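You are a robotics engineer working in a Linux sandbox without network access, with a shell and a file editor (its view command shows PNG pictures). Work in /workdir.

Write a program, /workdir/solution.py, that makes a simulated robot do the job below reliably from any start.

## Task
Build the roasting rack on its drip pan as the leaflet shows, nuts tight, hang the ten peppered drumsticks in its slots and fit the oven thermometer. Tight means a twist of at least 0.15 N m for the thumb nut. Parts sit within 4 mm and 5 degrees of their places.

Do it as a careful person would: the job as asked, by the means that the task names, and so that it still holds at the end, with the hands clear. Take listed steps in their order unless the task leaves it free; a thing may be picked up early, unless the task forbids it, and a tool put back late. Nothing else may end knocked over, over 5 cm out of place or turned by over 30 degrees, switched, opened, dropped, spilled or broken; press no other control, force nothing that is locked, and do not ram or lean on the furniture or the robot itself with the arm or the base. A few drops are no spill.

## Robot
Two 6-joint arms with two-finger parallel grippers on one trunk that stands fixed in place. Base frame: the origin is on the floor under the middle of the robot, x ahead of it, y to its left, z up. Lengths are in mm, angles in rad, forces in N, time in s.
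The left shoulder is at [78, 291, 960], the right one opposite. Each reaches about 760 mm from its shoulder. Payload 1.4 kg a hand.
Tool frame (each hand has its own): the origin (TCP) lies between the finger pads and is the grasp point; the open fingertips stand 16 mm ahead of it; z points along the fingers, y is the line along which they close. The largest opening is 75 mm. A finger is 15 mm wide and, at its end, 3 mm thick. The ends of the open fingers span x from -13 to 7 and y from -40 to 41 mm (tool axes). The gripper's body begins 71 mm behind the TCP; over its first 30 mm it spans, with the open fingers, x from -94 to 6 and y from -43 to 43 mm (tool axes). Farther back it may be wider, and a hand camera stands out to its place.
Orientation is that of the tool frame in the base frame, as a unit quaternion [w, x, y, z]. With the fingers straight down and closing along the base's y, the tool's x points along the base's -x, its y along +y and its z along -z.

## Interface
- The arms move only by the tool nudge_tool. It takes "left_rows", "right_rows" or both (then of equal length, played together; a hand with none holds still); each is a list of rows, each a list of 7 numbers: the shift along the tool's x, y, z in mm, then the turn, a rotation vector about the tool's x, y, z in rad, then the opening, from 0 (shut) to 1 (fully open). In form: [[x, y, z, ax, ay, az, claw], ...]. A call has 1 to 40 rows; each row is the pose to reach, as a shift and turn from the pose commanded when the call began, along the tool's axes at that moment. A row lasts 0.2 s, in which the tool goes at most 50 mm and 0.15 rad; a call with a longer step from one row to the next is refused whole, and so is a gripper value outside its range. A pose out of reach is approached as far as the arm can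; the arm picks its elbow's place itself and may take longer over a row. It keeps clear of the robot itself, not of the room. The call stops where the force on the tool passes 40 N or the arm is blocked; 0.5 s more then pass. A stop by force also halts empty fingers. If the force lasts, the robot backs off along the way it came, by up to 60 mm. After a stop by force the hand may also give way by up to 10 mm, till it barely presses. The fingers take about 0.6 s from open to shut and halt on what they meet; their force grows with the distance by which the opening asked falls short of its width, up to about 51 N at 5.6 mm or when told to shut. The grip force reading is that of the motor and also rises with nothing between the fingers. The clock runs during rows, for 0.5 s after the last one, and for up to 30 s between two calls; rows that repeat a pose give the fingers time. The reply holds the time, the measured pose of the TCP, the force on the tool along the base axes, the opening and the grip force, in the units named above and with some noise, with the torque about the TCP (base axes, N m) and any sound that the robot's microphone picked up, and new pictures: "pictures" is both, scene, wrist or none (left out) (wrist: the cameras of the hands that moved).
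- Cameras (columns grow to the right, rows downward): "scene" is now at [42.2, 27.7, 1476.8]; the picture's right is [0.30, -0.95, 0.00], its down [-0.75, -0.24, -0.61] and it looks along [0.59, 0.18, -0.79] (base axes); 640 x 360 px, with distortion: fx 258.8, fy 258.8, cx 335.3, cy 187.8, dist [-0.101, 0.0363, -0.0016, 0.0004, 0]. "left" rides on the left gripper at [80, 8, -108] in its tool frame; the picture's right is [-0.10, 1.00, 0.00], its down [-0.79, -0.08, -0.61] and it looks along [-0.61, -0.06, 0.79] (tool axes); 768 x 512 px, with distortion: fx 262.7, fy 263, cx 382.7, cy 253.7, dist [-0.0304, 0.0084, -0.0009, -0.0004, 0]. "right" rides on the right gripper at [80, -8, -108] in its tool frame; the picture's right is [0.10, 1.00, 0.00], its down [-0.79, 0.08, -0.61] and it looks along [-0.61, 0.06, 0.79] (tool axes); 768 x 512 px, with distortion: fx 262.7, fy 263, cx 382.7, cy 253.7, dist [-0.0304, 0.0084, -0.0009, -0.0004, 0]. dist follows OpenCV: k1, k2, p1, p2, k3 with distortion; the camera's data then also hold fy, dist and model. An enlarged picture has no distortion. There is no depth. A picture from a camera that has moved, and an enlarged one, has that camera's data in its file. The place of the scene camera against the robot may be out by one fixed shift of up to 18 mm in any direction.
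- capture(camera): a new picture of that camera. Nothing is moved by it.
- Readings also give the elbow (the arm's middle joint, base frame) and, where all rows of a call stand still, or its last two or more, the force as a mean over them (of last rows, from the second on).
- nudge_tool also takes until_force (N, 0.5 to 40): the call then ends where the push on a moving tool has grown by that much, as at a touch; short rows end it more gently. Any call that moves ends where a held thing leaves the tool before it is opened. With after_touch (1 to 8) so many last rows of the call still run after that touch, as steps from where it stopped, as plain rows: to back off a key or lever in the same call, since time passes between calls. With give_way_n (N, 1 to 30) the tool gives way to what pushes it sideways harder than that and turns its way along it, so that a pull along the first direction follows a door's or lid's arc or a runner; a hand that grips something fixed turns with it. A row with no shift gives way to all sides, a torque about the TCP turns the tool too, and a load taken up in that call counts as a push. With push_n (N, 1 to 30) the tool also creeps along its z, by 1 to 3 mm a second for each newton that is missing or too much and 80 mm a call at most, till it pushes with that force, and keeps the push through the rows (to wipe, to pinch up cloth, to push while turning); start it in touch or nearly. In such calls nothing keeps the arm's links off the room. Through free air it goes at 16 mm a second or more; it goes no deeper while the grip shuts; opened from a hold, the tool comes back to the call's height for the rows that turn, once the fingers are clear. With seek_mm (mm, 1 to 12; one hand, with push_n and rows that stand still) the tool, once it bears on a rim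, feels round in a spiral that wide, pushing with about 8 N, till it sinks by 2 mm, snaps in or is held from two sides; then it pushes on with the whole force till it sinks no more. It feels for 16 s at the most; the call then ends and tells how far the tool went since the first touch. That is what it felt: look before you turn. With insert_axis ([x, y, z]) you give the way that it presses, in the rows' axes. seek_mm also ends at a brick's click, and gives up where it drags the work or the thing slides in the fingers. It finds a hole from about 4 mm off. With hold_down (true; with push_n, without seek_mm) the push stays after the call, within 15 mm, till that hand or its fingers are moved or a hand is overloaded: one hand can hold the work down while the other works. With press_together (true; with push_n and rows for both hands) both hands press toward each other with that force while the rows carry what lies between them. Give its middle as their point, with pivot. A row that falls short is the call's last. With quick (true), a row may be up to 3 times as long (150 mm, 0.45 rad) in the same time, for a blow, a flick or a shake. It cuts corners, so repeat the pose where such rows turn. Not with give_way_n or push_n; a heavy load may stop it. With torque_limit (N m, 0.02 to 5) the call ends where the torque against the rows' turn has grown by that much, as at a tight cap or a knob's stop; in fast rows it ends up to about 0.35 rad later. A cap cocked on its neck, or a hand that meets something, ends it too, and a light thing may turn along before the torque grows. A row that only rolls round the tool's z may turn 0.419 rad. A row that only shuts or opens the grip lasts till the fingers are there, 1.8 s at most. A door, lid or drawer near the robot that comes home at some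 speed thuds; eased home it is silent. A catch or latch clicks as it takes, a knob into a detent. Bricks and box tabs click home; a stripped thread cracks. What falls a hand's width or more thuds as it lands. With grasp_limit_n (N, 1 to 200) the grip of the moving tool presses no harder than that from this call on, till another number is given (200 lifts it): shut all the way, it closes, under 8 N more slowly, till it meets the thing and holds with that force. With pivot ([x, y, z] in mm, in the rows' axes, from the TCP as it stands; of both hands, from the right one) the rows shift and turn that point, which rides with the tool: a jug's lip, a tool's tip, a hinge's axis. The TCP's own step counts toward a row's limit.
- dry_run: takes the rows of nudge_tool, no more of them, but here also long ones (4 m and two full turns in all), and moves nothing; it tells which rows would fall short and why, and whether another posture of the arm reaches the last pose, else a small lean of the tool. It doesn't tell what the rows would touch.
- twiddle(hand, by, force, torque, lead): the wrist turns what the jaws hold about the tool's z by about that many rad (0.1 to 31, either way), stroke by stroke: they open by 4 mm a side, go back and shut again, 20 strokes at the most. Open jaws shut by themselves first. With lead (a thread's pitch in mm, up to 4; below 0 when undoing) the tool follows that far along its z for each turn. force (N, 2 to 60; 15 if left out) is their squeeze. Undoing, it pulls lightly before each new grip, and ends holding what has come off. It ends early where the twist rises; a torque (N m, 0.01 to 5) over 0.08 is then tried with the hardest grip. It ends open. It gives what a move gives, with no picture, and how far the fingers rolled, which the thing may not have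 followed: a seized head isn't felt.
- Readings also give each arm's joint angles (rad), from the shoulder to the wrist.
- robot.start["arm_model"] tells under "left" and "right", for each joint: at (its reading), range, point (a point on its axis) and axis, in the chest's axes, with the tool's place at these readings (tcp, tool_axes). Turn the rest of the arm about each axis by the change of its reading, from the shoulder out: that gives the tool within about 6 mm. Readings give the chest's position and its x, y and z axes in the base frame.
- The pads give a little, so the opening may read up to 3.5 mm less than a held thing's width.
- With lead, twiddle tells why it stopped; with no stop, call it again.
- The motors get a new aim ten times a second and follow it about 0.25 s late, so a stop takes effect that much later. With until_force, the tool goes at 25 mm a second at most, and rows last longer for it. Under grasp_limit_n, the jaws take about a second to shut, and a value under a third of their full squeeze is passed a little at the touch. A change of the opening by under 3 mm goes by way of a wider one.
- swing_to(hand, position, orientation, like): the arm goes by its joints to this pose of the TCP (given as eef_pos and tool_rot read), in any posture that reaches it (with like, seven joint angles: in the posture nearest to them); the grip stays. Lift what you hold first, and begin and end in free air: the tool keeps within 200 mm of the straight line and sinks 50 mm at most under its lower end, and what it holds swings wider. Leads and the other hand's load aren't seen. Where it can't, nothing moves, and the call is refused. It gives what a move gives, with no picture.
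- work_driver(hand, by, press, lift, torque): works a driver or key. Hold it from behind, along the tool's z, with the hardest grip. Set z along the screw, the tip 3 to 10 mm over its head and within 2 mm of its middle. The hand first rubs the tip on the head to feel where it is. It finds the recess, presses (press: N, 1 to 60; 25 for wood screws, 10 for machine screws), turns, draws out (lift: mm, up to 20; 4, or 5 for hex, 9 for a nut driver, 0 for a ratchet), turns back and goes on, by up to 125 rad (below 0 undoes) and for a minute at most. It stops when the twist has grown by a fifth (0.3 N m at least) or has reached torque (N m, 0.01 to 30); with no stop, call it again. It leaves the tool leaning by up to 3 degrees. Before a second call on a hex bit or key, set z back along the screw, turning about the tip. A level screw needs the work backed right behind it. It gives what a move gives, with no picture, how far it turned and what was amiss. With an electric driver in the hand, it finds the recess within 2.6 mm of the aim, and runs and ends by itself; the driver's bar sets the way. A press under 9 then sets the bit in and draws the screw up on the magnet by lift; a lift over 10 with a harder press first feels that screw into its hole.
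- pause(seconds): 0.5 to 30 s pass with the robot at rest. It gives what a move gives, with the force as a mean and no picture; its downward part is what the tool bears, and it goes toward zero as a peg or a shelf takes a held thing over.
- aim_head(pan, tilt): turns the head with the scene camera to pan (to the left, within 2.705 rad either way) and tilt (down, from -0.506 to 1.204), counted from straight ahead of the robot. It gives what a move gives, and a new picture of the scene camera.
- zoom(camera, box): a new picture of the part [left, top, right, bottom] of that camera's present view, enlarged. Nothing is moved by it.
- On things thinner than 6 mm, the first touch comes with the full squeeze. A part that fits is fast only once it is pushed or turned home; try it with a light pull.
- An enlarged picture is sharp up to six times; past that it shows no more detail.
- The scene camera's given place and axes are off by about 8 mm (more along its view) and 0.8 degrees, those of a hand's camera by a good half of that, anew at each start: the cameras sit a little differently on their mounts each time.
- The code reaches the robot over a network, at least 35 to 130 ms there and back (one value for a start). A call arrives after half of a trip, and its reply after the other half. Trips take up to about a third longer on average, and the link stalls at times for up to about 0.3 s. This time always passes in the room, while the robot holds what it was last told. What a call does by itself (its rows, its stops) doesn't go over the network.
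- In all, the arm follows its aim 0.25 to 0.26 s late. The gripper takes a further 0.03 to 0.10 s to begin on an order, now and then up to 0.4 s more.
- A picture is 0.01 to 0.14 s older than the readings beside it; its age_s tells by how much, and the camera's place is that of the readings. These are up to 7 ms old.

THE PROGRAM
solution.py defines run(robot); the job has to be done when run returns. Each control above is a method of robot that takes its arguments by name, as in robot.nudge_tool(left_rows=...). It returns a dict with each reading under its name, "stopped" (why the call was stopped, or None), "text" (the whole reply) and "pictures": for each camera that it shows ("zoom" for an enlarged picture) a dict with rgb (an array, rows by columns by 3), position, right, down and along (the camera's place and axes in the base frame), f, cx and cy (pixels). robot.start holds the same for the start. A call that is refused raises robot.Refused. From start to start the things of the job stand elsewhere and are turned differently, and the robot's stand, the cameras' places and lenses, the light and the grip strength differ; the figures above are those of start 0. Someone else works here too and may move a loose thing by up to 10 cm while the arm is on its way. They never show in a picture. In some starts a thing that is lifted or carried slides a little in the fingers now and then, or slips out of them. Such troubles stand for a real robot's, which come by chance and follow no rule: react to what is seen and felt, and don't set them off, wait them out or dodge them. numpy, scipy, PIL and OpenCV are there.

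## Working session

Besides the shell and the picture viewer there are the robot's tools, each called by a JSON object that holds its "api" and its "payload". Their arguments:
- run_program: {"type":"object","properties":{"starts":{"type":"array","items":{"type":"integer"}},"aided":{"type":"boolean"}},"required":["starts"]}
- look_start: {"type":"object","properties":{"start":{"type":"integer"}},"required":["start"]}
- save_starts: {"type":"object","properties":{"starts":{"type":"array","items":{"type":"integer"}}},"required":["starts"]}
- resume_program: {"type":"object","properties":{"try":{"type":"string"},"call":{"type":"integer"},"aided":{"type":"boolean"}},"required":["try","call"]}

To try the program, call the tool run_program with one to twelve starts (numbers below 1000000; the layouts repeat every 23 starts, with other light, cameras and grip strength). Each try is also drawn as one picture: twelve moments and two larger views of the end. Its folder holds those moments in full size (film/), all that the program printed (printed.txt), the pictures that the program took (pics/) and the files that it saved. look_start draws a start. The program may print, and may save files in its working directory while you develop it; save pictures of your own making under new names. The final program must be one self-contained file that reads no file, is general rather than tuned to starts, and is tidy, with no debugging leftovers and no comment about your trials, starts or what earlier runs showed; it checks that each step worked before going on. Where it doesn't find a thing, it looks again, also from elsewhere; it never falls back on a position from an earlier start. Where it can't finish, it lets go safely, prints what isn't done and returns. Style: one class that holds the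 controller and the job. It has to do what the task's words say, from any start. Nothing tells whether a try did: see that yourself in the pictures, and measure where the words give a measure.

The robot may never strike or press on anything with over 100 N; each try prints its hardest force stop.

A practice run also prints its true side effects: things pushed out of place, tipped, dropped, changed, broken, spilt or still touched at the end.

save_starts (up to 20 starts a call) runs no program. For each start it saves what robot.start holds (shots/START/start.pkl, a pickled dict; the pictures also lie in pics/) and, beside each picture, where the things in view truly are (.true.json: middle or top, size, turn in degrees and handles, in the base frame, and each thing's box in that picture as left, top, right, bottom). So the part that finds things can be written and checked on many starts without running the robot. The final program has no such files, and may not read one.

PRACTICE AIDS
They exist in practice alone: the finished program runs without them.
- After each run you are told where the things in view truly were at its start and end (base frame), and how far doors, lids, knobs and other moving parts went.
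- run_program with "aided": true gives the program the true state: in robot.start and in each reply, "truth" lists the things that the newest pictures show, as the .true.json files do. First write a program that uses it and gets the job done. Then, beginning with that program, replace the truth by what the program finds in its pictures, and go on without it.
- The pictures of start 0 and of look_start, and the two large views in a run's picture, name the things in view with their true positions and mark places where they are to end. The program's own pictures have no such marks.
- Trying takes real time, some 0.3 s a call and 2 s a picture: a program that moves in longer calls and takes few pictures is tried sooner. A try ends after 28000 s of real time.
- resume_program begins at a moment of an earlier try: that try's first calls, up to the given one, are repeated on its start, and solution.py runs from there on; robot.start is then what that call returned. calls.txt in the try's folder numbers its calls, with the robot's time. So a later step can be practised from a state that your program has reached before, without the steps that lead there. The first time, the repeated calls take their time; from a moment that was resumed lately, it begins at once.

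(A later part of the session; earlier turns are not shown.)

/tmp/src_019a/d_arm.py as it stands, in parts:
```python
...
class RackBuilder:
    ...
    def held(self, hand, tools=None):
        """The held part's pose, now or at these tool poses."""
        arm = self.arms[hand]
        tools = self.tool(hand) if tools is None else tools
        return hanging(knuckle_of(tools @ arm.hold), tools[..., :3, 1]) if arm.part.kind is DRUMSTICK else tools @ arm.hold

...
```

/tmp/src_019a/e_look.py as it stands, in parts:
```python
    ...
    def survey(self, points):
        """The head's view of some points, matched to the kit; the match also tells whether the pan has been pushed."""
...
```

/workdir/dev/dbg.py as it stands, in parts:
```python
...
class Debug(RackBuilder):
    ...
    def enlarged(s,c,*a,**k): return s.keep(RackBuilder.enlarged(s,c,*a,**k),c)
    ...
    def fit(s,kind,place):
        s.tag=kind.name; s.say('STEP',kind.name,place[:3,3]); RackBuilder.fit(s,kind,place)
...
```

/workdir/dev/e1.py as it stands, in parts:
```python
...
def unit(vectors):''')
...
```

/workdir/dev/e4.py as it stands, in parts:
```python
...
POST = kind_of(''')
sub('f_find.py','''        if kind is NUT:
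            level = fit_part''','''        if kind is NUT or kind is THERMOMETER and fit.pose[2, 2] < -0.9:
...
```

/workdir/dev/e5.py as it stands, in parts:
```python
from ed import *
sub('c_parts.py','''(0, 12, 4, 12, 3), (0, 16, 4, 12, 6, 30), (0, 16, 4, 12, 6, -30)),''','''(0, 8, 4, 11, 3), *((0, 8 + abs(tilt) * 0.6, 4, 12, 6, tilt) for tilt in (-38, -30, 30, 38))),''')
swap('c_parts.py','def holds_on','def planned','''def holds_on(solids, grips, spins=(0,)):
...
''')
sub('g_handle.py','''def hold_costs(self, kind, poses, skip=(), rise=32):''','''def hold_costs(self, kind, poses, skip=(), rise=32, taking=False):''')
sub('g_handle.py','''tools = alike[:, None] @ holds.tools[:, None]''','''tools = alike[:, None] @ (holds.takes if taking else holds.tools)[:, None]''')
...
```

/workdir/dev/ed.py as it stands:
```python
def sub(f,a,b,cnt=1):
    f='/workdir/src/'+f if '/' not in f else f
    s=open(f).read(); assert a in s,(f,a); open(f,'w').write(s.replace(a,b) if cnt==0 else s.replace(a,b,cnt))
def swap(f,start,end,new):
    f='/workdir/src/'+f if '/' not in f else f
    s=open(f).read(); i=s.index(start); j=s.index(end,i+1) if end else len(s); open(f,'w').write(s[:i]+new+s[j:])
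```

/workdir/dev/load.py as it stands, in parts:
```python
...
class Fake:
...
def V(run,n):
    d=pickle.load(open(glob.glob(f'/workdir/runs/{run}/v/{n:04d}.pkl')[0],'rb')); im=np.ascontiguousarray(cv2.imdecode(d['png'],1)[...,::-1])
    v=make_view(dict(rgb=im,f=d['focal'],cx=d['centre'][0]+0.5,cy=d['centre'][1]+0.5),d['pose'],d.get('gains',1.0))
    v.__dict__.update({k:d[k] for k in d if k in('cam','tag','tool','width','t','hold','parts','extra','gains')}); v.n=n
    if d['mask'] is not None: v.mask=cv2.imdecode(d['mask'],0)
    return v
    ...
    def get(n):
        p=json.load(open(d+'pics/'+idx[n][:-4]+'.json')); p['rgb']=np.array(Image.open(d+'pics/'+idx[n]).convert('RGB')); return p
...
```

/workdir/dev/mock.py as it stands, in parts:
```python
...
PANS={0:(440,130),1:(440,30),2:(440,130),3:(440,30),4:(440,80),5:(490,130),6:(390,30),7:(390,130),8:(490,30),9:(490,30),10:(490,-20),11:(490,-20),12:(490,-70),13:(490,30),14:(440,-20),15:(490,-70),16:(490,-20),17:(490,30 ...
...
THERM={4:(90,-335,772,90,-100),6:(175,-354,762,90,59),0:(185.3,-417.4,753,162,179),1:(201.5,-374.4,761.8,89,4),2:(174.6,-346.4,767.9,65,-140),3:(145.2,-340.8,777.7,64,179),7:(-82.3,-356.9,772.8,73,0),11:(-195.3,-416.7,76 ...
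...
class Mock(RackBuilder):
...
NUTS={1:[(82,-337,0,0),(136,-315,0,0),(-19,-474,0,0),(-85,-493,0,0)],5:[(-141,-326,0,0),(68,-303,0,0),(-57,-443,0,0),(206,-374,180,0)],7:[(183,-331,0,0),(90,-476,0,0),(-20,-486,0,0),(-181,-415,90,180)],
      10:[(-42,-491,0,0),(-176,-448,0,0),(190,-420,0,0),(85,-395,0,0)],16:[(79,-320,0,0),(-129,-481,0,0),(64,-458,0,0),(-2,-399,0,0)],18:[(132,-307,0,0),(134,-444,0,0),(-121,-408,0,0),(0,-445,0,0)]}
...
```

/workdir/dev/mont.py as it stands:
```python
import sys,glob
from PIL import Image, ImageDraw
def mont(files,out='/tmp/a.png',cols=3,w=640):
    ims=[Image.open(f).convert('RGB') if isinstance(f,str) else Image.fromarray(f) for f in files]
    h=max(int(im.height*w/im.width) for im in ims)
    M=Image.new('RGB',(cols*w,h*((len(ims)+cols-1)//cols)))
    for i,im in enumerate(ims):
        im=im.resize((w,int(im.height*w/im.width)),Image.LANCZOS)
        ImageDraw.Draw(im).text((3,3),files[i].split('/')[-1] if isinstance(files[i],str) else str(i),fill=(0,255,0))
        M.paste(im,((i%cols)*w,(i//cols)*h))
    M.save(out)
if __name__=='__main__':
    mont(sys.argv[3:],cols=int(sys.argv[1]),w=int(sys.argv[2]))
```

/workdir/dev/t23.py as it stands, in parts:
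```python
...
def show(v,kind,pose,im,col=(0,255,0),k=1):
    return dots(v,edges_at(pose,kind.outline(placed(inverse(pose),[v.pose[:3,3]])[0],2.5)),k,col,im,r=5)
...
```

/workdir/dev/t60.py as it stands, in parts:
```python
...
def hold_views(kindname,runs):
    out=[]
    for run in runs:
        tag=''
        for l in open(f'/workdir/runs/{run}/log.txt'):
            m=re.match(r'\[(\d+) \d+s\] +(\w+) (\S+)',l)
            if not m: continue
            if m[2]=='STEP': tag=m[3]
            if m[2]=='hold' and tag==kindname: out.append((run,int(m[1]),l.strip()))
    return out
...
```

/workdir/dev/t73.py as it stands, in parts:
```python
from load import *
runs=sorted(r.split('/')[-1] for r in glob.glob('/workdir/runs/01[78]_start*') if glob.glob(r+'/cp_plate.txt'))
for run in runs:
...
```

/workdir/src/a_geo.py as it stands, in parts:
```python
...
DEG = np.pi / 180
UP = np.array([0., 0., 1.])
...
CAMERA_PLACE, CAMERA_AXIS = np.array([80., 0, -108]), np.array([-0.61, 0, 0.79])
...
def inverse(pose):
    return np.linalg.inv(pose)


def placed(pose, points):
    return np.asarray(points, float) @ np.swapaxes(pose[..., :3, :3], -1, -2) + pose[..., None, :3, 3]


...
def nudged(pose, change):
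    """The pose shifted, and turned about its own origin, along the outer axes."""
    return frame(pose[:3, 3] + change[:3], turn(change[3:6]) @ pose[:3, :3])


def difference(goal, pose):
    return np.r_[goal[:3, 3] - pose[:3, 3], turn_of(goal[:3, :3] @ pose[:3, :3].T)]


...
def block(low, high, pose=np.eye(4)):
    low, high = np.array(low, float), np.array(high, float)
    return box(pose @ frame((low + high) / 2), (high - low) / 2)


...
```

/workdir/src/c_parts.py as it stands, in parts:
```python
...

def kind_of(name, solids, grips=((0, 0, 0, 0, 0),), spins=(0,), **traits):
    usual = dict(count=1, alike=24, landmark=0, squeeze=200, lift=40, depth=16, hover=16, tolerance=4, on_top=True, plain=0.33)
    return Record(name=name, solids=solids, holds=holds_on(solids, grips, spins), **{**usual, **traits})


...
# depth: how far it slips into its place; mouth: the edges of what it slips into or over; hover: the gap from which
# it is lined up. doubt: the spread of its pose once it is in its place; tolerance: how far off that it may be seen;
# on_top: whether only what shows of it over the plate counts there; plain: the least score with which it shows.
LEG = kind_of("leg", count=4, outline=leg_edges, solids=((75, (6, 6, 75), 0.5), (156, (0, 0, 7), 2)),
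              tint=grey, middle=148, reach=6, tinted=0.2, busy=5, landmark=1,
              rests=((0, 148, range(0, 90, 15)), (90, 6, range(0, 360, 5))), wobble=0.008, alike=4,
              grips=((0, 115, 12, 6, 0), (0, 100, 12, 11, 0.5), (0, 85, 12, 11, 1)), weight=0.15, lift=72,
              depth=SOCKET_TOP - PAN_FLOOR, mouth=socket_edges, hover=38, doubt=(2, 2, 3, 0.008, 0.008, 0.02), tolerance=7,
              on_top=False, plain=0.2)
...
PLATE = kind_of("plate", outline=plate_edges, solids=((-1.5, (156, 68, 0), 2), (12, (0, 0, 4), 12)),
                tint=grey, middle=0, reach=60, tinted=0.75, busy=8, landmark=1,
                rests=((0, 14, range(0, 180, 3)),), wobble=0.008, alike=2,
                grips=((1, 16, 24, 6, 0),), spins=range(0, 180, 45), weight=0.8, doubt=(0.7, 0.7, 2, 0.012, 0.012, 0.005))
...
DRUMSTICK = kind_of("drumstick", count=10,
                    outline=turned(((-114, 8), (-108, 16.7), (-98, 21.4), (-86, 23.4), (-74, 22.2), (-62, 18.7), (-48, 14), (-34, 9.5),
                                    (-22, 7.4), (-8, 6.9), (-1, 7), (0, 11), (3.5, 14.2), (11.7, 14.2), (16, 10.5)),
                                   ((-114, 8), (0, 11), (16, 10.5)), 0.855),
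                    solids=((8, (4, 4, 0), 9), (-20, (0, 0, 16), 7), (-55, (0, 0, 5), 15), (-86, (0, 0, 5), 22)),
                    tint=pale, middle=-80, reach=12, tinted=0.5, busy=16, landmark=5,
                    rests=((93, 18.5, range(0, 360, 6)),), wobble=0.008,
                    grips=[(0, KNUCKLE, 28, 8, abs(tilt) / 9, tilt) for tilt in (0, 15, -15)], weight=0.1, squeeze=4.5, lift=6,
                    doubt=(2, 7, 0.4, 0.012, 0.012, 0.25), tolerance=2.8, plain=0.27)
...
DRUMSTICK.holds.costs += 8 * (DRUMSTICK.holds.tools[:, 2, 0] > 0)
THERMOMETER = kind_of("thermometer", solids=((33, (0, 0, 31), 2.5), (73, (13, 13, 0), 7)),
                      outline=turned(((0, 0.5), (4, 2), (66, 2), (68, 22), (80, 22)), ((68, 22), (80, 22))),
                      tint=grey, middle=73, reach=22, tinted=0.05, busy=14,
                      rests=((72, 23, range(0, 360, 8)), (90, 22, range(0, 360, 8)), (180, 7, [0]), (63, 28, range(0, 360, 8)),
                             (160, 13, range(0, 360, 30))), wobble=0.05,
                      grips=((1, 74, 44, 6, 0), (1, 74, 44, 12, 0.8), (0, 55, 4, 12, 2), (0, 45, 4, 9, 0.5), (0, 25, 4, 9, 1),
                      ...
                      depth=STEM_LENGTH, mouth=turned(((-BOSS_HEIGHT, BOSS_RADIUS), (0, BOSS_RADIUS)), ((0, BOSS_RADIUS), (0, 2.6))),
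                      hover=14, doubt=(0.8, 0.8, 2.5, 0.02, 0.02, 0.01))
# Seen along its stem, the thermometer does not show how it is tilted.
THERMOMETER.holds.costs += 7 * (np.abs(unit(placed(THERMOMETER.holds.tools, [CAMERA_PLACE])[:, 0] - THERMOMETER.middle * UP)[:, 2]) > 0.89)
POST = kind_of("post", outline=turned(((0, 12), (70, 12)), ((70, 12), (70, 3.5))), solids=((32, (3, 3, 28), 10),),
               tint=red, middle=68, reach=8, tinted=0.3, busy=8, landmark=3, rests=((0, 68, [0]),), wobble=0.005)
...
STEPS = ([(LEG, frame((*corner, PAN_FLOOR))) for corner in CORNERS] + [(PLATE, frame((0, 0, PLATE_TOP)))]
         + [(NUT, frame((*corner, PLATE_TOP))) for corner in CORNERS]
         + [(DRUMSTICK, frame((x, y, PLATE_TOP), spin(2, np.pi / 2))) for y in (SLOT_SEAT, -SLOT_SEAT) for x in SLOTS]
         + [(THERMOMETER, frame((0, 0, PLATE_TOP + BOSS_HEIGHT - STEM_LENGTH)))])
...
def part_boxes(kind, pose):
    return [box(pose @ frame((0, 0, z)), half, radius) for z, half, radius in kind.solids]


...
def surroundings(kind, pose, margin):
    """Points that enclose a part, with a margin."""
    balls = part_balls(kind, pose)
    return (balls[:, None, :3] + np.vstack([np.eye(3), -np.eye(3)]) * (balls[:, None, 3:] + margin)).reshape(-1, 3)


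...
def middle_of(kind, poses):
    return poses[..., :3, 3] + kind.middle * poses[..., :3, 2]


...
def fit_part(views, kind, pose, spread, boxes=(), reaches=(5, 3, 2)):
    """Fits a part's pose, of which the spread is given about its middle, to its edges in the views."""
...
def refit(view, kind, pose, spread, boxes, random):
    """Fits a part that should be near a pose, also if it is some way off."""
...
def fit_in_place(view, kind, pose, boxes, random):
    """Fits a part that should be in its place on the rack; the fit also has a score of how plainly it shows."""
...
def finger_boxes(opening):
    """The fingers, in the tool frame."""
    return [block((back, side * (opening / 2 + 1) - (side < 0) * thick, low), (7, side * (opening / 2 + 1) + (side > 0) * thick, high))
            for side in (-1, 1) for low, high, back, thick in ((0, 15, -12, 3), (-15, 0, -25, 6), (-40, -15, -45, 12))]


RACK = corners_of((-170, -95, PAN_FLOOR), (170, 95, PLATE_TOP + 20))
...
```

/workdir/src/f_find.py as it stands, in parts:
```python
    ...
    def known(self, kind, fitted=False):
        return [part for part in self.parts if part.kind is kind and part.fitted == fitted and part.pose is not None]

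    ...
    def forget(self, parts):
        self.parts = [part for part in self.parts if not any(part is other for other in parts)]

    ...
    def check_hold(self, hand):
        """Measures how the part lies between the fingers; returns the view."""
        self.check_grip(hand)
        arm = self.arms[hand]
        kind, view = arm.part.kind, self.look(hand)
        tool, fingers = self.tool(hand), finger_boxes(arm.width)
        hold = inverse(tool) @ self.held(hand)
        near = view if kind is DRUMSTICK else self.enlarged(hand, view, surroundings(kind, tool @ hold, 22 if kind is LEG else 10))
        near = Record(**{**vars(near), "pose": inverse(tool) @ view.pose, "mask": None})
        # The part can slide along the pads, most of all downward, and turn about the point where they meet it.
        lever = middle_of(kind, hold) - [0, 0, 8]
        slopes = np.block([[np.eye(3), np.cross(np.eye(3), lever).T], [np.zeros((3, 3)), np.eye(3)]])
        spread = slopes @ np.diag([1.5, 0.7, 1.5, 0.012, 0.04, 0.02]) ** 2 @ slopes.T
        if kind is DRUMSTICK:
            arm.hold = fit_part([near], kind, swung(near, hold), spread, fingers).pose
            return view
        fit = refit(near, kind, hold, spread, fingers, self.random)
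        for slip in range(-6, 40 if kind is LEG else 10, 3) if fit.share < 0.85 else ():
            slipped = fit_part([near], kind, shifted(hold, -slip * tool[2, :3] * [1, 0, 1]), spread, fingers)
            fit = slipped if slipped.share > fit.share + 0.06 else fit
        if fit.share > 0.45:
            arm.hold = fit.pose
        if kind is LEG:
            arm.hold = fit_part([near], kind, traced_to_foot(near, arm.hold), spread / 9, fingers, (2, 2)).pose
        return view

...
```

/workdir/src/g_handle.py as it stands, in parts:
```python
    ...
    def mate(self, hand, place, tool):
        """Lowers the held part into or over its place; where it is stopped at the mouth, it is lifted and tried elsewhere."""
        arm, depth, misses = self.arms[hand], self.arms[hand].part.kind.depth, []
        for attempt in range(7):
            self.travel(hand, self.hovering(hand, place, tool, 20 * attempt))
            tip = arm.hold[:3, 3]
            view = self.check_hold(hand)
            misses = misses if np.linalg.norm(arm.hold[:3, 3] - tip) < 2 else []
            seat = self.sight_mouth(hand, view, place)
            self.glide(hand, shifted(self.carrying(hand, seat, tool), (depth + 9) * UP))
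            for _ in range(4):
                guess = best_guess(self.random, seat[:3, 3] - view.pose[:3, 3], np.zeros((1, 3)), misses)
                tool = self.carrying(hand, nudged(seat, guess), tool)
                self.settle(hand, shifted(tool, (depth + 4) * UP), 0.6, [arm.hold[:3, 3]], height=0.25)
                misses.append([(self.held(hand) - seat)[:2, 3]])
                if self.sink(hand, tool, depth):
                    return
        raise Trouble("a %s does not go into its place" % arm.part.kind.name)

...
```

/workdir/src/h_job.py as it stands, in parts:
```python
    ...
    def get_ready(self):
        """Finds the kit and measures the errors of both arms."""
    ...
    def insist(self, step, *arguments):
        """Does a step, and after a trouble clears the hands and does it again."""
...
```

```bash
cd /workdir/dev; export OMP_NUM_THREADS=1; python - <<'E'
from ed import *
sub('c_parts.py','abs(tilt) / 9, tilt) for tilt in (0, 15, -15)]','(tilt / 9.5) ** 2, tilt) for tilt in (0, 15, -15, 27, -27)]')
E
cat t60.py | head -30; cat > t79.py <<'E'
from load import *
import re
rs=np.random.default_rng(0); ims=[]
for run in sorted(r.split('/')[-1] for r in glob.glob('/workdir/runs/01[78]_start*')):
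    L=open(f'/workdir/runs/{run}/log.txt').read()
    if 'STEP thermometer' not in L: continue
    L=L[L.index('STEP thermometer'):]
    for m in re.finditer(r'\[(\d+) \d+s\]   hold (.*)',L):
        n=int(m.group(1))
        try: v=V(run,n); v0=V(run,n-1)
        except Exception: continue
        if not v.hold or v.hold[0]!='thermometer': continue
        nums=[float(x) for x in re.findall(r'-?\d+\.?\d*',m.group(2))]; d=np.array(nums[2:8])*[1,1,1,DEG,DEG,DEG]
        hold=nudged(v.hold[1],-d)
        near=Record(**{**vars(v),'pose':inverse(v.tool)@v.pose,'mask':None}); kind=THERMOMETER
        lever = middle_of(kind, hold) - [0, 0, 8]
        slopes = np.block([[np.eye(3), np.cross(np.eye(3), lever).T], [np.zeros((3, 3)), np.eye(3)]])
        spread = slopes @ np.diag([1.5, 0.7, 1.5, 0.012, 0.04, 0.02]) ** 2 @ slopes.T
        f0=fit_part([near],kind,hold,spread,finger_boxes(v.width))
        f=refit(near,kind,hold,spread,finger_boxes(v.width),rs)
        c=unit(placed(inverse(hold),[CAMERA_PLACE])[0]-73*UP)[2]
        print(run,n,'cos %.2f'%c,'first %d %.2f'%(f0.hits,f0.share),'refit %d %.2f'%(f.hits,f.share),'tip',(f.pose-hold)[:3,3].round(1),'turn',(difference(f.pose,hold)[3:]/DEG).round(1))
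E
timeout 250 python t79.py
```

```text
from load import *
import re
def hold_views(kindname,runs):
    out=[]
    for run in runs:
        tag=''
        for l in open(f'/workdir/runs/{run}/log.txt'):
            m=re.match(r'\[(\d+) \d+s\] +(\w+) (\S+)',l)
            if not m: continue
            if m[2]=='STEP': tag=m[3]
            if m[2]=='hold' and tag==kindname: out.append((run,int(m[1]),l.strip()))
    return out
RUNS=sorted(r.split('/')[-1] for r in glob.glob('/workdir/runs/018_start*'))
if __name__=='__main__':
    H=hold_views('nut',RUNS); print(len(H))
    seen={}; 
    for run,n,l in H: seen.setdefault(run,[]).append(n)
    ims=[]
    for run in RUNS:
        for n in (seen[run][0],seen[run][-1])[:2]:
            try: v=V(run,n)
            except IndexError: continue
            s=cv2.GaussianBlur(v.soft,(0,0),1.0)+6
            g=np.log(s[...,1]/s[...,2])
            im=np.hstack([v.image[40:440,200:570],np.repeat(np.clip(g*200,0,255).astype(np.uint8)[40:440,200:570,None],3,2)])
            ims.append(cv2.resize(im,None,fx=0.6,fy=0.6,interpolation=cv2.INTER_AREA))
    while len(ims)%4: ims.append(ims[0]*0)
    cv2.imwrite('/tmp/a.png',np.vstack([np.hstack(ims[i:i+4]) for i in range(0,len(ims),4)])[...,::-1])
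017_start23 783 cos 0.96 first 47 0.61 refit 47 0.61 tip [-4.9 -0.4 -5.7] turn [ 0.1 -5.7  0.3]
017_start28 805 cos 0.96 first 62 0.81 refit 62 0.81 tip [-0.5  0.1  0.4] turn [0.  0.3 0. ]
017_start30 764 cos 0.26 first 86 0.70 refit 86 0.70 tip [-1.1  0.7  0.9] turn [ 0.  -0.7  0. ]
017_start33 800 cos 0.96 first 40 0.51 refit 40 0.51 tip [0.3 1.  4.6] turn [-0.1  2.9 -0.1]
017_start33 827 cos 0.41 first 51 0.42 refit 71 0.61 tip [-1.5 -6.2 -0.4] turn [ 4.  -1.  -3.5]
017_start40 787 cos 0.29 first 80 0.62 refit 80 0.62 tip [-1.7 -1.2  0.8] turn [ 0.4  0.3 -1. ]
018_start20 1066 cos 0.25 first 78 0.61 refit 78 0.61 tip [-0.7  0.1  0.6] turn [-0.  -0.4  0. ]
018_start21 996 cos 0.27 first 70 0.57 refit 70 0.57 tip [-0.2  1.4  0.2] turn [-0.4  0.1  1. ]
018_start22 837 cos 1.00 first 32 0.57 refit 45 0.80 tip [-5.4  7.  -4.6] turn [-1.4 -4.1 -6.1]
018_start48 900 cos 1.00 first 50 0.89 refit 50 0.89 tip [-0.5 -0.  -0.6] turn [ 0.  -0.6  0. ]
018_start49 1026 cos 1.00 first 36 0.64 refit 43 0.80 tip [-2.1  5.6 -0.2] turn [ 0.3 -2.6 -6.4]
018_start49 1050 cos 1.00 first 50 0.89 refit 50 0.89 tip [-0.1 -0.1 -1.4] turn [ 0.1 -0.7  0.1]
018_start54 1021 cos 0.26 first 33 0.26 refit 70 0.58 tip [5.5 1.6 1.3] turn [-1.6  0.2 -0.2]
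018_start57 1081 cos 0.95 first 35 0.47 refit 41 0.65 tip [ 1.5  2.  11. ] turn [-2.3  6.4  1.2]
018_start60 1026 cos 0.27 first 77 0.62 refit 77 0.62 tip [-0.3 -0.4  0.5] turn [ 0.1  0.5 -0.3]
018_start61 974 cos 1.00 first 41 0.73 refit 41 0.73 tip [ 0.1  0.4 -0.1] turn [-0.1  0.6 -0.2]
018_start65 987 cos 1.00 first 31 0.55 refit 31 0.55 tip [-0.8 -0.8  1.7] turn [-0.   0.1  0.1]
018_start65 1053 cos 0.96 first 45 0.59 refit 45 0.59 tip [-7.9  1.1  1.1] turn [-0.2 -4.5 -0.4]
```

```bash
cd /workdir/dev; export OMP_NUM_THREADS=1; cat > t80.py <<'E'
from mock import *
import mock
mock.PANS.update({20:(440,30),21:(490,30),22:(390,80)})
mock.THERM.update({20:(127,-533,747,180,0),21:(-163,-370,772,72,-103),22:(136,-430,767,64,171),6:(212,-316,747,180,0),8:(181,-489,747,180,0),13:(5,-535,747,180,0),19:(163,-312,771,66,162),2:(174,-340,769,64,-142),3:(152,-341,771,64,178),14:(-136,-365,772,64,-8),11:(-202,-414,762,90,-157)})
_t=mock.truth0; mock.truth0=lambda n:_t(min(n,19))
for n in map(int,sys.argv[1:]):
    b=Mock(n,NUTS.get(n,())); b.quiet=True; b.get_ready()
    b.forget(b.known(LEG)+b.known(DRUMSTICK)+b.known(PLATE))
    for k,pl in STEPS[:-1]: b.parts.append(Record(kind=k,pose=pl,fitted=True,tight=True,allowance=0))
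    b.quiet=False; print(n); t=time.time()
    try: b.insist(b.fit,*STEPS[-1])
    except Trouble as e: print('FAILED',e)
    print('   cpu %d'%(time.time()-t),flush=True)
E
(timeout 560 python -u t80.py 0 1 2 3 4 5 6 7 8 9 10 > /tmp/o1 2>&1 &) ; timeout 560 python -u t80.py 16 11 12 13 14 15 17 18 19 20 21 22 > /tmp/o2 2>&1; cat /tmp/o1 /tmp/o2 | cut -c1-200
```

```text
0
   [9s] pick right thermometer [ 185 -417  753] t162 y179 at 45.0 h0 l31 r0 -> [ -84. -453.  772.] t90 h-60 l-40 r0
   [34s] pick right thermometer [-120 -390  772] t90 y119 at 74.0 h-60 l20 r0 -> [  60. -145.  750.] t72 h30 l2 r0
   [58s] pick left thermometer [   0 -180  773] t72 y-150 at 74.0 h-149 l-31 r0 -> [  0.   0. 866.] t0 h-30 l40 r0
   cpu 69
1
   [9s] pick right thermometer [ 202 -374  762] t89 y4 at 45.0 h4 l21 r0 -> [-155.  180.  750.] t72 h59 l38 r0
   [36s] pick left thermometer [-120  240  773] t72 y59 at 74.0 h59 l-31 r0 -> [  0.   0. 866.] t0 h-30 l40 r0
   cpu 44
2
   [9s] pick right thermometer [ 174 -340  769] t64 y-142 at 45.0 h61 l-4 r-39 -> [  60. -145.  750.] t72 h30 l12 r0
   [33s] pick left thermometer [   0 -180  773] t72 y-150 at 74.0 h-149 l-31 r0 -> [  0.   0. 866.] t0 h-30 l40 r0
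   cpu 29
3
   [9s] pick right thermometer [ 152 -341  771] t64 y178 at 74.0 h12 l20 r-26 -> [  0.   0. 866.] t0 h-75 l-40 r0
   cpu 26
4
   [9s] pick right thermometer [  90 -335  772] t90 y-100 at 45.0 h80 l9 r0 -> [-120. -399.  750.] t72 h-90 l-8 r0
   [37s] pick right thermometer [-120 -330  773] t72 y90 at 74.0 h90 l-31 r0 -> [  0.   0. 866.] t0 h45 l40 r0
   cpu 24
5
   [9s] pick right thermometer [-201 -574  747] t180 y-19 at 45.0 h-124 l-70 r0 -> [-155. -300.  750.] t72 h59 l38 r0
   [37s] pick left thermometer [-120 -240  773] t72 y59 at 74.0 h59 l-31 r0 -> [  0.   0. 866.] t0 h-30 l40 r0
   cpu 27
6
   [9s] pick right thermometer [ 212 -316  747] t180 y0 at 45.0 h-14 l50 r0 -> [ -84. -243.  772.] t90 h-60 l-40 r0
   [34s] pick right thermometer [-120 -180  772] t90 y119 at 74.0 h-60 l0 r0 -> [-120. -261.  750.] t72 h89 l-18 r0
   [59s] pick right thermometer [-120 -330  773] t72 y-90 at 74.0 h-90 l-31 r0 -> [  0.   0. 866.] t0 h45 l40 r0
   cpu 53
7
   [9s] pick right thermometer [ -82 -357  773] t73 y0 at 74.0 h0 l-23 r0 -> [  0.   0. 866.] t0 h45 l50 r0
   cpu 28
8
   [9s] pick right thermometer [ 181 -489  747] t180 y0 at 25.0 h-14 l50 r0 -> [-153. -173.  772.] t90 h149 l-40 r0
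   [37s] pick right thermometer [ -90 -210  772] t90 y-30 at 74.0 h-30 l-9 r0 -> [ -85. -460.  740.] t72 h-120 l8 r0
   [66s] pick right thermometer [-120 -520  763] t72 y-120 at 74.0 h-120 l-31 r0 -> [  0.   0. 866.] t0 h45 l40 r0
   cpu 41
9
   [9s] pick right thermometer [ 158 -374  772] t65 y108 at 45.0 h-85 l1 r26 -> [-120. -201.  750.] t72 h89 l12 r0
   [37s] pick right thermometer [-120 -270  773] t72 y-90 at 74.0 h-90 l-31 r0 -> [  0.   0. 866.] t0 h45 l40 r0
   cpu 20
10
16
   [9s] pick right thermometer [ 303 -428  763] t73 y-13 at 30.8 h-47 l45 r33 -> [-156.  207.  772.] t90 h59 l50 r0
   [38s] pick left thermometer [-120  270  772] t90 y59 at 74.0 h59 l-19 r0 -> [-120.  291.  750.] t72 h90 l-1 r0
   [67s] pick left thermometer [-120  360  773] t72 y90 at 74.0 h90 l-31 r0 -> [  0.   0. 866.] t0 h-30 l40 r0
   cpu 71
11
   [9s] pick right thermometer [-202 -414  762] t90 y-157 at 74.0 h-157 l-49 r0 -> [  0.   0. 866.] t0 h29 l40 r0
   cpu 0
12
   [9s] pick right thermometer [-151 -284  772] t91 y69 at 74.0 h69 l-20 r0 -> [ -95. -120.  750.] t72 h-59 l-1 r0
   [35s] pick right thermometer [ -60 -180  773] t72 y-59 at 74.0 h-59 l-31 r0 -> [  0.   0. 866.] t0 h29 l40 r0
   cpu 28
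13
   [9s] pick right thermometer [   5 -535  747] t180 y0 at 25.0 h-29 l50 r0 -> [-153. -173.  772.] t90 h149 l-40 r0
   [36s] pick right thermometer [ -90 -210  772] t90 y-30 at 74.0 h-30 l-9 r0 -> [ -85. -460.  740.] t72 h-120 l8 r0
   [65s] pick right thermometer [-120 -520  763] t72 y-120 at 74.0 h-120 l-31 r0 -> [  0.   0. 866.] t0 h45 l40 r0
   cpu 50
14
   [9s] pick right thermometer [-136 -365  772] t64 y-7 at 74.0 h-8 l-23 r0 -> [  0.   0. 866.] t0 h29 l40 r0
   cpu 0
15
   [9s] pick right thermometer [  94 -280  772] t90 y66 at 74.0 h66 l0 r-15 -> [-155. -120.  750.] t72 h-59 l18 r0
   [35s] pick right thermometer [-120 -180  773] t72 y-59 at 74.0 h-59 l-31 r0 -> [  0.   0. 866.] t0 h29 l40 r0
   cpu 27
17
   [9s] pick right thermometer [ 202 -365  753] t160 y-35 at 25.0 h70 l44 r-19 -> [-153. -173.  772.] t90 h149 l-40 r0
   [35s] pick right thermometer [ -90 -210  772] t90 y-30 at 74.0 h-30 l-9 r0 -> [ -85. -460.  740.] t72 h-120 l8 r0
   [63s] pick right thermometer [-120 -520  763] t72 y-120 at 74.0 h-120 l-31 r0 -> [  0.   0. 866.] t0 h45 l40 r0
   cpu 57
18
   [9s] pick right thermometer [ 192 -188  762] t92 y137 at 55.0 h-41 l12 r44 -> [  30. -145.  750.] t72 h25 l-8 r14
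   [34s] pick left thermometer [ -30 -180  773] t72 y-150 at 74.0 h-149 l-31 r0 -> [  0.   0. 866.] t0 h-30 l40 r0
   cpu 32
19
   [9s] pick right thermometer [ 163 -312  771] t66 y162 at 74.0 h-11 l35 r-13 -> [  0.   0. 866.] t0 h-90 l-30 r0
   cpu 25
20
   [9s] pick right thermometer [ 127 -533  747] t180 y0 at 45.0 h-14 l50 r0 -> [-120. -373.  772.] t90 h-90 l-40 r0
   [33s] pick right thermometer [-120 -300  772] t90 y90 at 74.0 h90 l-19 r0 -> [ -95. -120.  750.] t72 h-59 l-1 r0
   [63s] pick right thermometer [ -60 -180  773] t72 y-59 at 74.0 h-59 l-31 r0 -> [  0.   0. 866.] t0 h45 l40 r0
   cpu 49
21
   [9s] pick right thermometer [-163 -370  772] t72 y-103 at 74.0 h-103 l-31 r0 -> [  0.   0. 866.] t0 h45 l40 r0
   cpu 0
22
   [9s] pick right thermometer [ 136 -430  767] t64 y171 at 74.0 h-15 l23 r13 -> [  0.   0. 866.] t0 h-75 l-40 r0
   cpu 23
```

```bash
cd /workdir/dev; export OMP_NUM_THREADS=1; cat /tmp/o1 | tail -5; cat > e6.py <<'E'
from ed import *
swap('c_parts.py','# Seen along its stem','POST = kind_of','''THERMOMETER.holds.costs += 3 * end_on(THERMOMETER, inverse(THERMOMETER.holds.tools))
''')
sub('c_parts.py','def kind_of(','''def end_on(kind, holds):
    """Whether a hand's camera sees a part, at these poses in the tool frame, along its axis, so that its tilt does not show."""
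    return np.abs(unit(placed(inverse(holds), [CAMERA_PLACE])[..., 0, :] - kind.middle * UP)[..., 2]) > 0.89


def kind_of(''')
sub('c_parts.py','hover=16, tolerance=4,','hover=16, tries=7, tolerance=4,')
sub('c_parts.py','hover=14, doubt','hover=14, tries=3, doubt')
sub('c_parts.py','''# it is lined up. doubt:''','''# it is lined up, so many tries at the most. doubt:''')
sub('g_handle.py','''        arm, depth, misses = self.arms[hand], self.arms[hand].part.kind.depth, []
        for attempt in range(7):''','''        arm, depth, misses = self.arms[hand], self.arms[hand].part.kind.depth, []
        for attempt in range(arm.part.kind.tries):''')
sub('f_find.py','''        near = view if kind is DRUMSTICK else self.enlarged(hand, view, surroundings(kind, tool @ hold, 22 if kind is LEG else 10))
        near = Record(**{**vars(near), "pose": inverse(tool) @ view.pose, "mask": None})
''','''        if kind is THERMOMETER and end_on(kind, hold):
            near = self.enlarged("scene", self.survey(RACK), surroundings(kind, tool @ hold, 10))
        else:
            near = view if kind is DRUMSTICK else self.enlarged(hand, view, surroundings(kind, tool @ hold, 22 if kind is LEG else 10))
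        near = Record(**{**vars(near), "pose": inverse(tool) @ near.pose, "mask": None})
''')
sub('f_find.py','''        for slip in range(-6, 40 if kind is LEG else 10, 3) if fit.share < 0.85 else ():''','''        for slip in range(-6, 40 if kind is LEG else 10, 3) if fit.share < 0.85 and kind is not THERMOMETER else ():''')
E
python e6.py; grep -n "def check_hold" -A32 ../src/f_find.py; python mk.py; python names.py | tail -4
```

```text
10
   [9s] pick right thermometer [ 291 -450  747] t180 y-26 at 30.8 h18 l59 r-38 -> [-156. -303.  772.] t90 h-120 l-30 r0
   [37s] pick right thermometer [-120 -240  772] t90 y59 at 74.0 h59 l-9 r0 -> [-120. -321.  750.] t72 h-90 l8 r0
   [66s] pick right thermometer [-120 -390  773] t72 y-90 at 74.0 h-90 l-31 r0 -> [  0.   0. 866.] t0 h29 l40 r0
   cpu 39
162:    def check_hold(self, hand):
163-        """Measures how the part lies between the fingers; returns the view."""
164-        self.check_grip(hand)
165-        arm = self.arms[hand]
166-        kind, view = arm.part.kind, self.look(hand)
167-        tool, fingers = self.tool(hand), finger_boxes(arm.width)
168-        hold = inverse(tool) @ self.held(hand)
169-        if kind is THERMOMETER and end_on(kind, hold):
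170-            near = self.enlarged("scene", self.survey(RACK), surroundings(kind, tool @ hold, 10))
171-        else:
172-            near = view if kind is DRUMSTICK else self.enlarged(hand, view, surroundings(kind, tool @ hold, 22 if kind is LEG else 10))
173-        near = Record(**{**vars(near), "pose": inverse(tool) @ near.pose, "mask": None})
174-        # The part can slide along the pads, most of all downward, and turn about the point where they meet it.
175-        lever = middle_of(kind, hold) - [0, 0, 8]
176-        slopes = np.block([[np.eye(3), np.cross(np.eye(3), lever).T], [np.zeros((3, 3)), np.eye(3)]])
177-        spread = slopes @ np.diag([1.5, 0.7, 1.5, 0.012, 0.04, 0.02]) ** 2 @ slopes.T
178-        if kind is DRUMSTICK:
179-            arm.hold = fit_part([near], kind, swung(near, hold), spread, fingers).pose
180-            return view
181-        fit = refit(near, kind, hold, spread, fingers, self.random)
182-        for slip in range(-6, 40 if kind is LEG else 10, 3) if fit.share < 0.85 and kind is not THERMOMETER else ():
183-            slipped = fit_part([near], kind, shifted(hold, -slip * tool[2, :3] * [1, 0, 1]), spread, fingers)
184-            fit = slipped if slipped.share > fit.share + 0.06 else fit
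185-        if fit.share > 0.45:
186-            arm.hold = fit.pose
187-        if kind is LEG:
188-            arm.hold = fit_part([near], kind, traced_to_foot(near, arm.hold), spread / 9, fingers, (2, 2)).pose
189-        return view
190-
191-    def sight_fitted(self, part, camera, view):
192-        """Fits a part that should be in its place, from a camera that has not moved since the view."""
193-        kind = part.kind
194-        near = self.enlarged(camera, view, surroundings(kind, part.pose, 12))
06:04 2208 lines
unused local lift_way change
unused globals {'run'}
unused methods {'__init__'}
unknown self attrs set()
```

```bash
cd /workdir/dev; export OMP_NUM_THREADS=1; python - <<'E'
from ed import *
swap('f_find.py','''        tool, fingers = self.tool(hand), finger_boxes(arm.width)''','''        near = Record(**{**vars(near)''','''        camera, near = ("scene", self.survey(RACK)) if kind is THERMOMETER and end_on(kind, arm.hold) else (hand, view)
        tool, fingers = self.tool(hand), finger_boxes(arm.width)
        hold = inverse(tool) @ self.held(hand)
        if kind is not DRUMSTICK:
            near = self.enlarged(camera, near, surroundings(kind, tool @ hold, 22 if kind is LEG else 10))
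''')
E
python mk.py; (timeout 500 python -u mock.py 8 > /tmp/o1 2>&1 &) ; timeout 500 python -u mock.py 19 > /tmp/o2 2>&1; sleep 20; cat /tmp/o1 /tmp/o2 | cut -c1-170
```

```text
06:04 2207 lines
8 (490, 30)
   [218s] pick right nut [ -62 -298  760] t0 y0 at 10.0 h-31 l0 r0 -> [-120. -330.  750.] t0 h0 l0 r0
   [239s] pick left nut [-120 -330  760] t0 y0 at 10.0 h-45 l50 r0 -> [143.  45. 913.] t0 h-15 l50 r0
   [558s]    strokes left lean 50 from 5 span 63 278s
   [558s] pick right nut [ 149 -420  760] t0 y0 at 10.0 h37 l50 r0 -> [143. -45. 913.] t0 h29 l50 r0
   [932s]    strokes right lean 50 from 50 span 48 340s
   [932s] pick right nut [ -45 -478  752] t90 y86 at 10.0 h-93 l0 r0 -> [ -81. -305.  762.] t90 h-29 l0 r0
   [954s] pick left nut [ -90 -300  762] t90 y150 at 10.0 h-29 l40 r-15 -> [-143.   45.  913.] t0 h75 l-50 r0
   [1149s]    strokes left lean 0 from 54 span 186 154s
   [1149s] pick right nut [ -90 -462  752] t90 y69 at 10.0 h-110 l40 r0 -> [-143.  -45.  913.] t0 h-75 l-50 r0
   [1368s]    strokes right lean 10 from 137 span 186 188s
   [1368s] pick left drumstick [-141  232  768] t93 y-90 at 8.0 h-90 l26 r0 -> [108.  44. 907.] t0 h-37 l40 r0
   [1407s] pick left drumstick [-65 232 768] t93 y-90 at 8.0 h-90 l26 r0 -> [ 54.  44. 907.] t0 h-59 l29 r0
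   [1445s] pick left drumstick [ -3 232 768] t93 y-90 at 8.0 h-90 l26 r0 -> [  0.  44. 907.] t0 h-90 l29 r0
   [1483s] pick left drumstick [ 73 232 768] t93 y-90 at 8.0 h-90 l26 r0 -> [-54.  44. 907.] t0 h-90 l29 r0
   [1521s] pick left drumstick [134 232 768] t93 y-90 at 8.0 h-90 l16 r14 -> [-108.   44.  907.] t0 h-45 l20 r0
   [1557s] pick right drumstick [-141 -232  768] t93 y90 at 8.0 h90 l26 r0 -> [108. -44. 907.] t0 h37 l40 r0
   [1595s] pick right drumstick [ -65 -232  768] t93 y90 at 8.0 h90 l26 r0 -> [ 54. -44. 907.] t0 h67 l40 r0
   [1633s] pick right drumstick [  -3 -232  768] t93 y90 at 8.0 h90 l26 r0 -> [  0. -44. 907.] t0 h75 l29 r0
   [1671s] pick right drumstick [  73 -232  768] t93 y90 at 8.0 h90 l26 r0 -> [-54. -44. 907.] t0 h90 l29 r0
   [1709s] pick right drumstick [ 134 -232  768] t93 y90 at 8.0 h90 l26 r-14 -> [-108.  -44.  907.] t0 h45 l20 r0
19 (490, -20)
   [216s] pick right nut [  75 -407  760] t0 y0 at 10.0 h-8 l50 r0 -> [143.  45. 913.] t0 h29 l50 r0
   [558s]    strokes left lean 50 from 1 span 54 307s
   [558s] pick right nut [-155 -344  760] t0 y0 at 10.0 h-65 l50 r0 -> [143. -45. 913.] t0 h14 l50 r0
   [868s]    strokes right lean 50 from 58 span 63 278s
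   [868s] pick right nut [ 133 -471  752] t90 y158 at 10.0 h-21 l30 r0 -> [ -81. -395.  762.] t90 h-29 l30 r0
   [891s] pick right nut [ -90 -390  762] t90 y150 at 10.0 h-29 l49 r0 -> [-143.   45.  913.] t0 h165 l-40 r0
   [1082s]    strokes left lean 0 from 49 span 186 154s
   [1082s] pick right nut [ -22 -474  745] t180 y-60 at 10.0 h-30 l40 r0 -> [ -90. -400.  762.] t90 h-90 l-40 r0
   [1104s] pick right nut [ -90 -390  762] t90 y90 at 10.0 h-90 l40 r0 -> [-143.  -45.  913.] t0 h150 l-50 r0
   [1304s]    strokes right lean 0 from 132 span 186 160s
   [1304s] pick left drumstick [-141  232  768] t93 y-90 at 8.0 h-90 l26 r0 -> [108.  44. 907.] t0 h-37 l40 r0
   [1342s] pick left drumstick [-65 232 768] t93 y-90 at 8.0 h-90 l26 r0 -> [ 54.  44. 907.] t0 h-67 l40 r0
   [1380s] pick left drumstick [ -3 232 768] t93 y-90 at 8.0 h-90 l26 r0 -> [  0.  44. 907.] t0 h-82 l29 r0
   [1417s] pick left drumstick [ 73 232 768] t93 y-90 at 8.0 h-90 l26 r0 -> [-54.  44. 907.] t0 h-90 l29 r0
   [1455s] pick left drumstick [134 232 768] t93 y-90 at 8.0 h-90 l26 r14 -> [-108.   44.  907.] t0 h-45 l20 r0
   [1492s] pick right drumstick [-141 -232  768] t93 y90 at 8.0 h90 l26 r0 -> [108. -44. 907.] t0 h37 l40 r0
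   [1530s] pick right drumstick [ -65 -232  768] t93 y90 at 8.0 h90 l26 r0 -> [ 54. -44. 907.] t0 h52 l29 r0
   [1568s] pick right drumstick [  -3 -232  768] t93 y90 at 8.0 h90 l26 r0 -> [  0. -44. 907.] t0 h90 l29 r0
   [1606s] pick right drumstick [  73 -232  768] t93 y90 at 8.0 h90 l26 r0 -> [-54. -44. 907.] t0 h90 l29 r0
   [1643s] pick right drumstick [ 134 -232  768] t93 y90 at 8.0 h90 l16 r-14 -> [-108.  -44.  907.] t0 h45 l20 r0
   [1680s] pick right thermometer [ 150 -340  772] t65 y-173 at 74.0 h13 l24 r-13 -> [  0.   0. 866.] t0 h-90 l-40 r0
The rack is built, with its nuts tight, the drumsticks hung and the thermometer fitted.
   sim 1720s calls 695 pics 265 cpu 57s {'leg': 5, 'plate': 1, 'nut': 6, 'drumstick': 10, 'thermometer': 1}
```

```bash
cd /workdir/dev; cat t58.py t59.py; cat mk.py
```

```text
from load import *
rs=np.random.default_rng(0)
disc=np.vstack([ring_edges((0,0,0),r,n)[:,:3] for r,n in ((3,5),(6,10),(8.5,14))])
res={k:{True:[],False:[]} for k in('drumstick','nut','thermometer')}
for s in (23,24,28,30,33,35,39,40):
    run='017_start%d'%s
    W=[n for n,c,t,f in VS(run) if c=='scene' and 450<f<800 and t in('drumstick','nut','thermometer')]
    for n in sorted(set(W[:1]+W[len(W)//2:len(W)//2+1]+W[-1:])):
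        v=V(run,n); F=edge_field(v.soft,v.scale*0.6)
        pl=[p for k,p in v.parts if k=='plate' and p[2,3]>900]
        if not pl: continue
        P=shifted(pl[0],-pl[0][2,3]*UP); P=P if P[0,0]>0 else P@frame(axes=spin(2,np.pi))
        for kind,goal in STEPS[5:]:
            goal=P@goal
            there=any(k==kind.name and np.linalg.norm(p[:3,3]-goal[:3,3])<20 for k,p in v.parts)
            boxes=[b for k,p in v.parts if np.linalg.norm(p[:3,3]-goal[:3,3])>20 or k=='plate' for b in part_boxes(globals()[k.upper()],p)]
            f=fit_in_place(v,kind,goal,boxes,rs); e=part_edges(kind,f.pose,v.pose[:3,3],2); e=e[in_sight(v.pose[:3,3],e[:,:3],boxes)&(e[:,2]>905)]
            c=sample(v.soft,project(v,placed(f.pose,disc+14*UP)))+4
            ref=np.median(sample(v.soft,project(v,placed(P,np.c_[np.linspace(-130,130,30),np.zeros(30),np.full(30,PLATE_TOP)]))),0)+4
            q=np.log(c/ref)
            res[kind.name][there].append((round(float(f.score),2),round(float(((q[:,1]>0.08)&(q[:,2]>-0.05)).mean()),2),round(float(np.linalg.norm((f.pose-goal)[:2,3])),1),s,n,int(goal[0,3]),int(goal[1,3])))
for k in res:
    print(k,'IN',len(res[k][True]),sorted(res[k][True])[:6]); print('  OUT',len(res[k][False]),sorted(res[k][False])[-7:])
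print('bright IN',sorted(r[1] for r in res['drumstick'][True])[:8],'OUT',sorted(r[1] for r in res['drumstick'][False])[-12:])
from load import *
import re
rs=np.random.default_rng(0); R={}
for s in (23,24,28,30,31,33,35,39,40):
    run='017_start%d'%s
    for l in open(f'/workdir/runs/{run}/log.txt'):
        m=re.match(r'\[(\d+) \d+s\]   fitted (\w+) (\w+) \d+ ([\d.]+) .*TRUE (.*)',l)
        if not m: continue
        v=V(run,int(m.group(1))); kind=globals()[m.group(2).upper()]; old=v.extra[-1][1]
        ps=sorted([p for k,p in v.parts if k==kind.name],key=lambda p:np.linalg.norm(p[:3,3]-old[:3,3]))
        pose=ps[0] if ps and np.linalg.norm(ps[0][:3,3]-old[:3,3])<40 else old
        boxes=[b for k,p in v.parts if p is not pose for b in part_boxes(globals()[k.upper()],p)]
        f=fit_in_place(v,kind,pose,boxes,rs); T=eval(m.group(5)); e=None
        if kind is DRUMSTICK and T and abs(T[0][0][2]-858)<3: e=(placed(f.pose,[[0,0,-49]])[0]-T[0][0])[:2]
        R.setdefault((kind.name,'scene' if m.group(3)=='scene' else 'hand'),[]).append((round(float(f.score),2),s,v.n,e))
for k,r in R.items():
    print(k,len(r),[x[:3] for x in sorted(r,key=lambda x:x[0])[:4]],'median',np.median([x[0] for x in r]))
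    if k[0]=='drumstick': print('   ',' '.join('%d:%.0f,%.0f'%(x[1],*x[3]) for x in r if x[3] is not None))
import sys,glob
src=''.join(open(f).read() for f in sorted(glob.glob('/workdir/src/[a-y]_*.py')))
if len(sys.argv)==1: out=src+open('/workdir/src/z_run.py').read()
else:
    st=[open(f).read() for p in sys.argv[2:] for f in glob.glob('/workdir/runs/'+p)]
    out=src+'RESUME=%r\n'%st+open('/workdir/dev/dbg.py').read()+open('/workdir/dev/'+sys.argv[1]).read()
compile(out,'solution.py','exec'); open('/workdir/solution.py','w').write(out)
import time; print(time.strftime('%H:%M'),len(out.split('\n')),'lines')
```

```bash
cd /workdir/dev; export OMP_NUM_THREADS=1; timeout 400 python t58.py; tail -5 /tmp/o1 | cut -c1-170; cat > t81.py <<'E'
from load import *
import re
rs=np.random.default_rng(0); R={}
for run in sorted(r.split('/')[-1] for r in glob.glob('/workdir/runs/018_start*')):
    seen={}
    for l in open(f'/workdir/runs/{run}/log.txt'):
        m=re.match(r'\[(\d+) \d+s\]   fitted (\w+) (\w+) ([\d.]+) .*TRUE (.*)',l)
        if not m: continue
        seen[m[2]]=seen.get(m[2],0)+1
        if seen[m[2]]>4: continue
        v=V(run,int(m.group(1))); kind=globals()[m.group(2).upper()]; old=v.extra[-1][1]
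        ps=sorted([p for k,p in v.parts if k==kind.name],key=lambda p:np.linalg.norm(p[:3,3]-old[:3,3]))
        pose=ps[0] if ps and np.linalg.norm(ps[0][:3,3]-old[:3,3])<40 else old
        boxes=[b for k,p in v.parts if p is not pose for b in part_boxes(globals()[k.upper()],p)]
        f=fit_in_place(v,kind,pose,boxes,rs)
        R.setdefault((kind.name,'scene' if m.group(3)=='scene' else 'hand'),[]).append((round(float(f.score),2),float(m[4]),run[9:],v.n))
for k,r in R.items(): print(k,len(r),sorted(r)[:5],'median',np.median([x[0] for x in r]),np.median([x[1] for x in r]))
E
timeout 400 python t81.py
```

```text
drumstick IN 71 [(0.0, 0.79, 3.4, 35, 806, 54, 44), (0.0, 0.9, 9.9, 35, 825, 54, 44), (0.35, 1.0, 1.1, 28, 830, 108, 44), (0.36, 0.97, 0.2, 24, 808, 109, 39), (0.36, 1.0, 1.0, 28, 852, 108, 44), (0.37, 1.0, 3.8, 28, 584, 108, 44)]
  OUT 169 [(0.0, 0.83, 18.7, 23, 809, 108, -44), (0.0, 0.86, 10.3, 24, 503, 108, -44), (0.0, 0.86, 14.1, 28, 830, 54, -44), (0.0, 0.9, 5.4, 23, 448, 54, 44), (0.2, 0.07, 12.3, 35, 825, -54, -44), (0.53, 1.0, 4.3, 24, 808, 1, 40), (0.54, 1.0, 2.7, 33, 852, 0, -44)]
nut IN 28 [(0.53, 0.97, 6.1, 40, 731, 142, 44), (0.54, 0.93, 1.5, 30, 555, 143, 45), (0.55, 0.93, 1.6, 30, 789, 146, 37), (0.56, 0.93, 1.7, 30, 783, 146, 37), (0.56, 0.93, 2.2, 23, 809, 143, 45), (0.56, 0.97, 2.6, 23, 832, 143, 45)]
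  OUT 68 [(0.11, 0.03, 4.8, 24, 808, -142, -47), (0.11, 0.62, 3.9, 35, 825, 143, 45), (0.11, 0.76, 3.8, 24, 808, 143, -50), (0.12, 0.48, 4.6, 33, 753, 143, 45), (0.17, 0.0, 3.4, 40, 731, -143, 39), (0.24, 0.0, 4.2, 33, 753, -143, 45), (0.25, 0.0, 3.9, 33, 852, -143, 45)]
thermometer IN 10 [(0.54, 0.0, 0.4, 35, 806, 0, 0), (0.54, 0.0, 0.4, 35, 825, 0, 0), (0.56, 0.0, 1.9, 40, 826, 0, -8), (0.56, 0.0, 3.0, 30, 783, 2, -4), (0.56, 0.0, 3.4, 30, 789, 2, -4), (0.57, 0.0, 0.6, 28, 830, 0, 0)]
  OUT 14 [(0.08, 0.0, 4.6, 33, 753, 0, 0), (0.08, 0.0, 5.2, 39, 754, 0, 0), (0.09, 0.0, 5.4, 30, 555, 0, 0), (0.11, 0.0, 5.9, 39, 775, 0, 0), (0.11, 0.0, 6.5, 24, 808, 0, -4), (0.12, 0.0, 2.8, 40, 731, 0, -3), (0.13, 0.0, 5.6, 24, 677, 0, 0)]
bright IN [0.79, 0.9, 0.97, 0.97, 0.97, 0.97, 0.97, 0.97] OUT [0.83, 0.83, 0.83, 0.83, 0.83, 0.83, 0.83, 0.86, 0.86, 0.9, 1.0, 1.0]
   [1745s] pick right thermometer [ 179 -487  747] t180 y158 at 25.0 h-6 l49 r0 -> [-153. -173.  772.] t90 h149 l-40 r0
   [1773s] pick right thermometer [ -90 -210  772] t90 y-30 at 74.0 h-30 l-9 r0 -> [ -85. -460.  740.] t72 h-120 l8 r0
   [1801s] pick right thermometer [-120 -520  763] t72 y-120 at 74.0 h-120 l-31 r0 -> [  0.   0. 866.] t0 h45 l40 r0
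The rack is built, with its nuts tight, the drumsticks hung and the thermometer fitted.
   sim 1842s calls 728 pics 271 cpu 104s {'leg': 5, 'plate': 1, 'nut': 6, 'drumstick': 10, 'thermometer': 3}
('leg', 'scene') 48 [(0.19, 0.24, '20', 135), (0.23, 0.26, '48', 74), (0.24, 0.29, '54', 116), (0.26, 0.32, '52', 128), (0.26, 0.32, '61', 70)] median 0.3 0.36
('plate', 'scene') 24 [(0.47, 0.47, '61', 997), (0.48, 0.49, '48', 923), (0.49, 0.48, '21', 230), (0.5, 0.5, '48', 282), (0.52, 0.51, '20', 229)] median 0.54 0.54
('nut', 'scene') 41 [(0.12, 0.14, '60', 394), (0.45, 0.45, '48', 925), (0.46, 0.44, '48', 341), (0.46, 0.45, '61', 430), (0.46, 0.46, '65', 653)] median 0.49 0.48
('drumstick', 'scene') 33 [(0.32, 0.33, '21', 759), (0.33, 0.29, '21', 734), (0.33, 0.33, '52', 700), (0.34, 0.35, '60', 771), (0.35, 0.32, '49', 738)] median 0.41 0.39
('drumstick', 'hand') 15 [(0.31, 0.3, '21', 762), (0.34, 0.33, '52', 703), (0.38, 0.38, '52', 709), (0.42, 0.44, '49', 711), (0.43, 0.43, '20', 749)] median 0.46 0.44
('thermometer', 'scene') 20 [(0.06, 0.06, '65', 1005), (0.07, 0.07, '65', 1014), (0.37, 0.38, '21', 1012), (0.37, 0.38, '21', 1036), (0.44, 0.45, '57', 1098)] median 0.455 0.46
('nut', 'hand') 1 [(0.09, 0.09, '60', 397)] median 0.09 0.09
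('thermometer', 'hand') 1 [(0.13, 0.14, '65', 1008)] median 0.13 0.14
```

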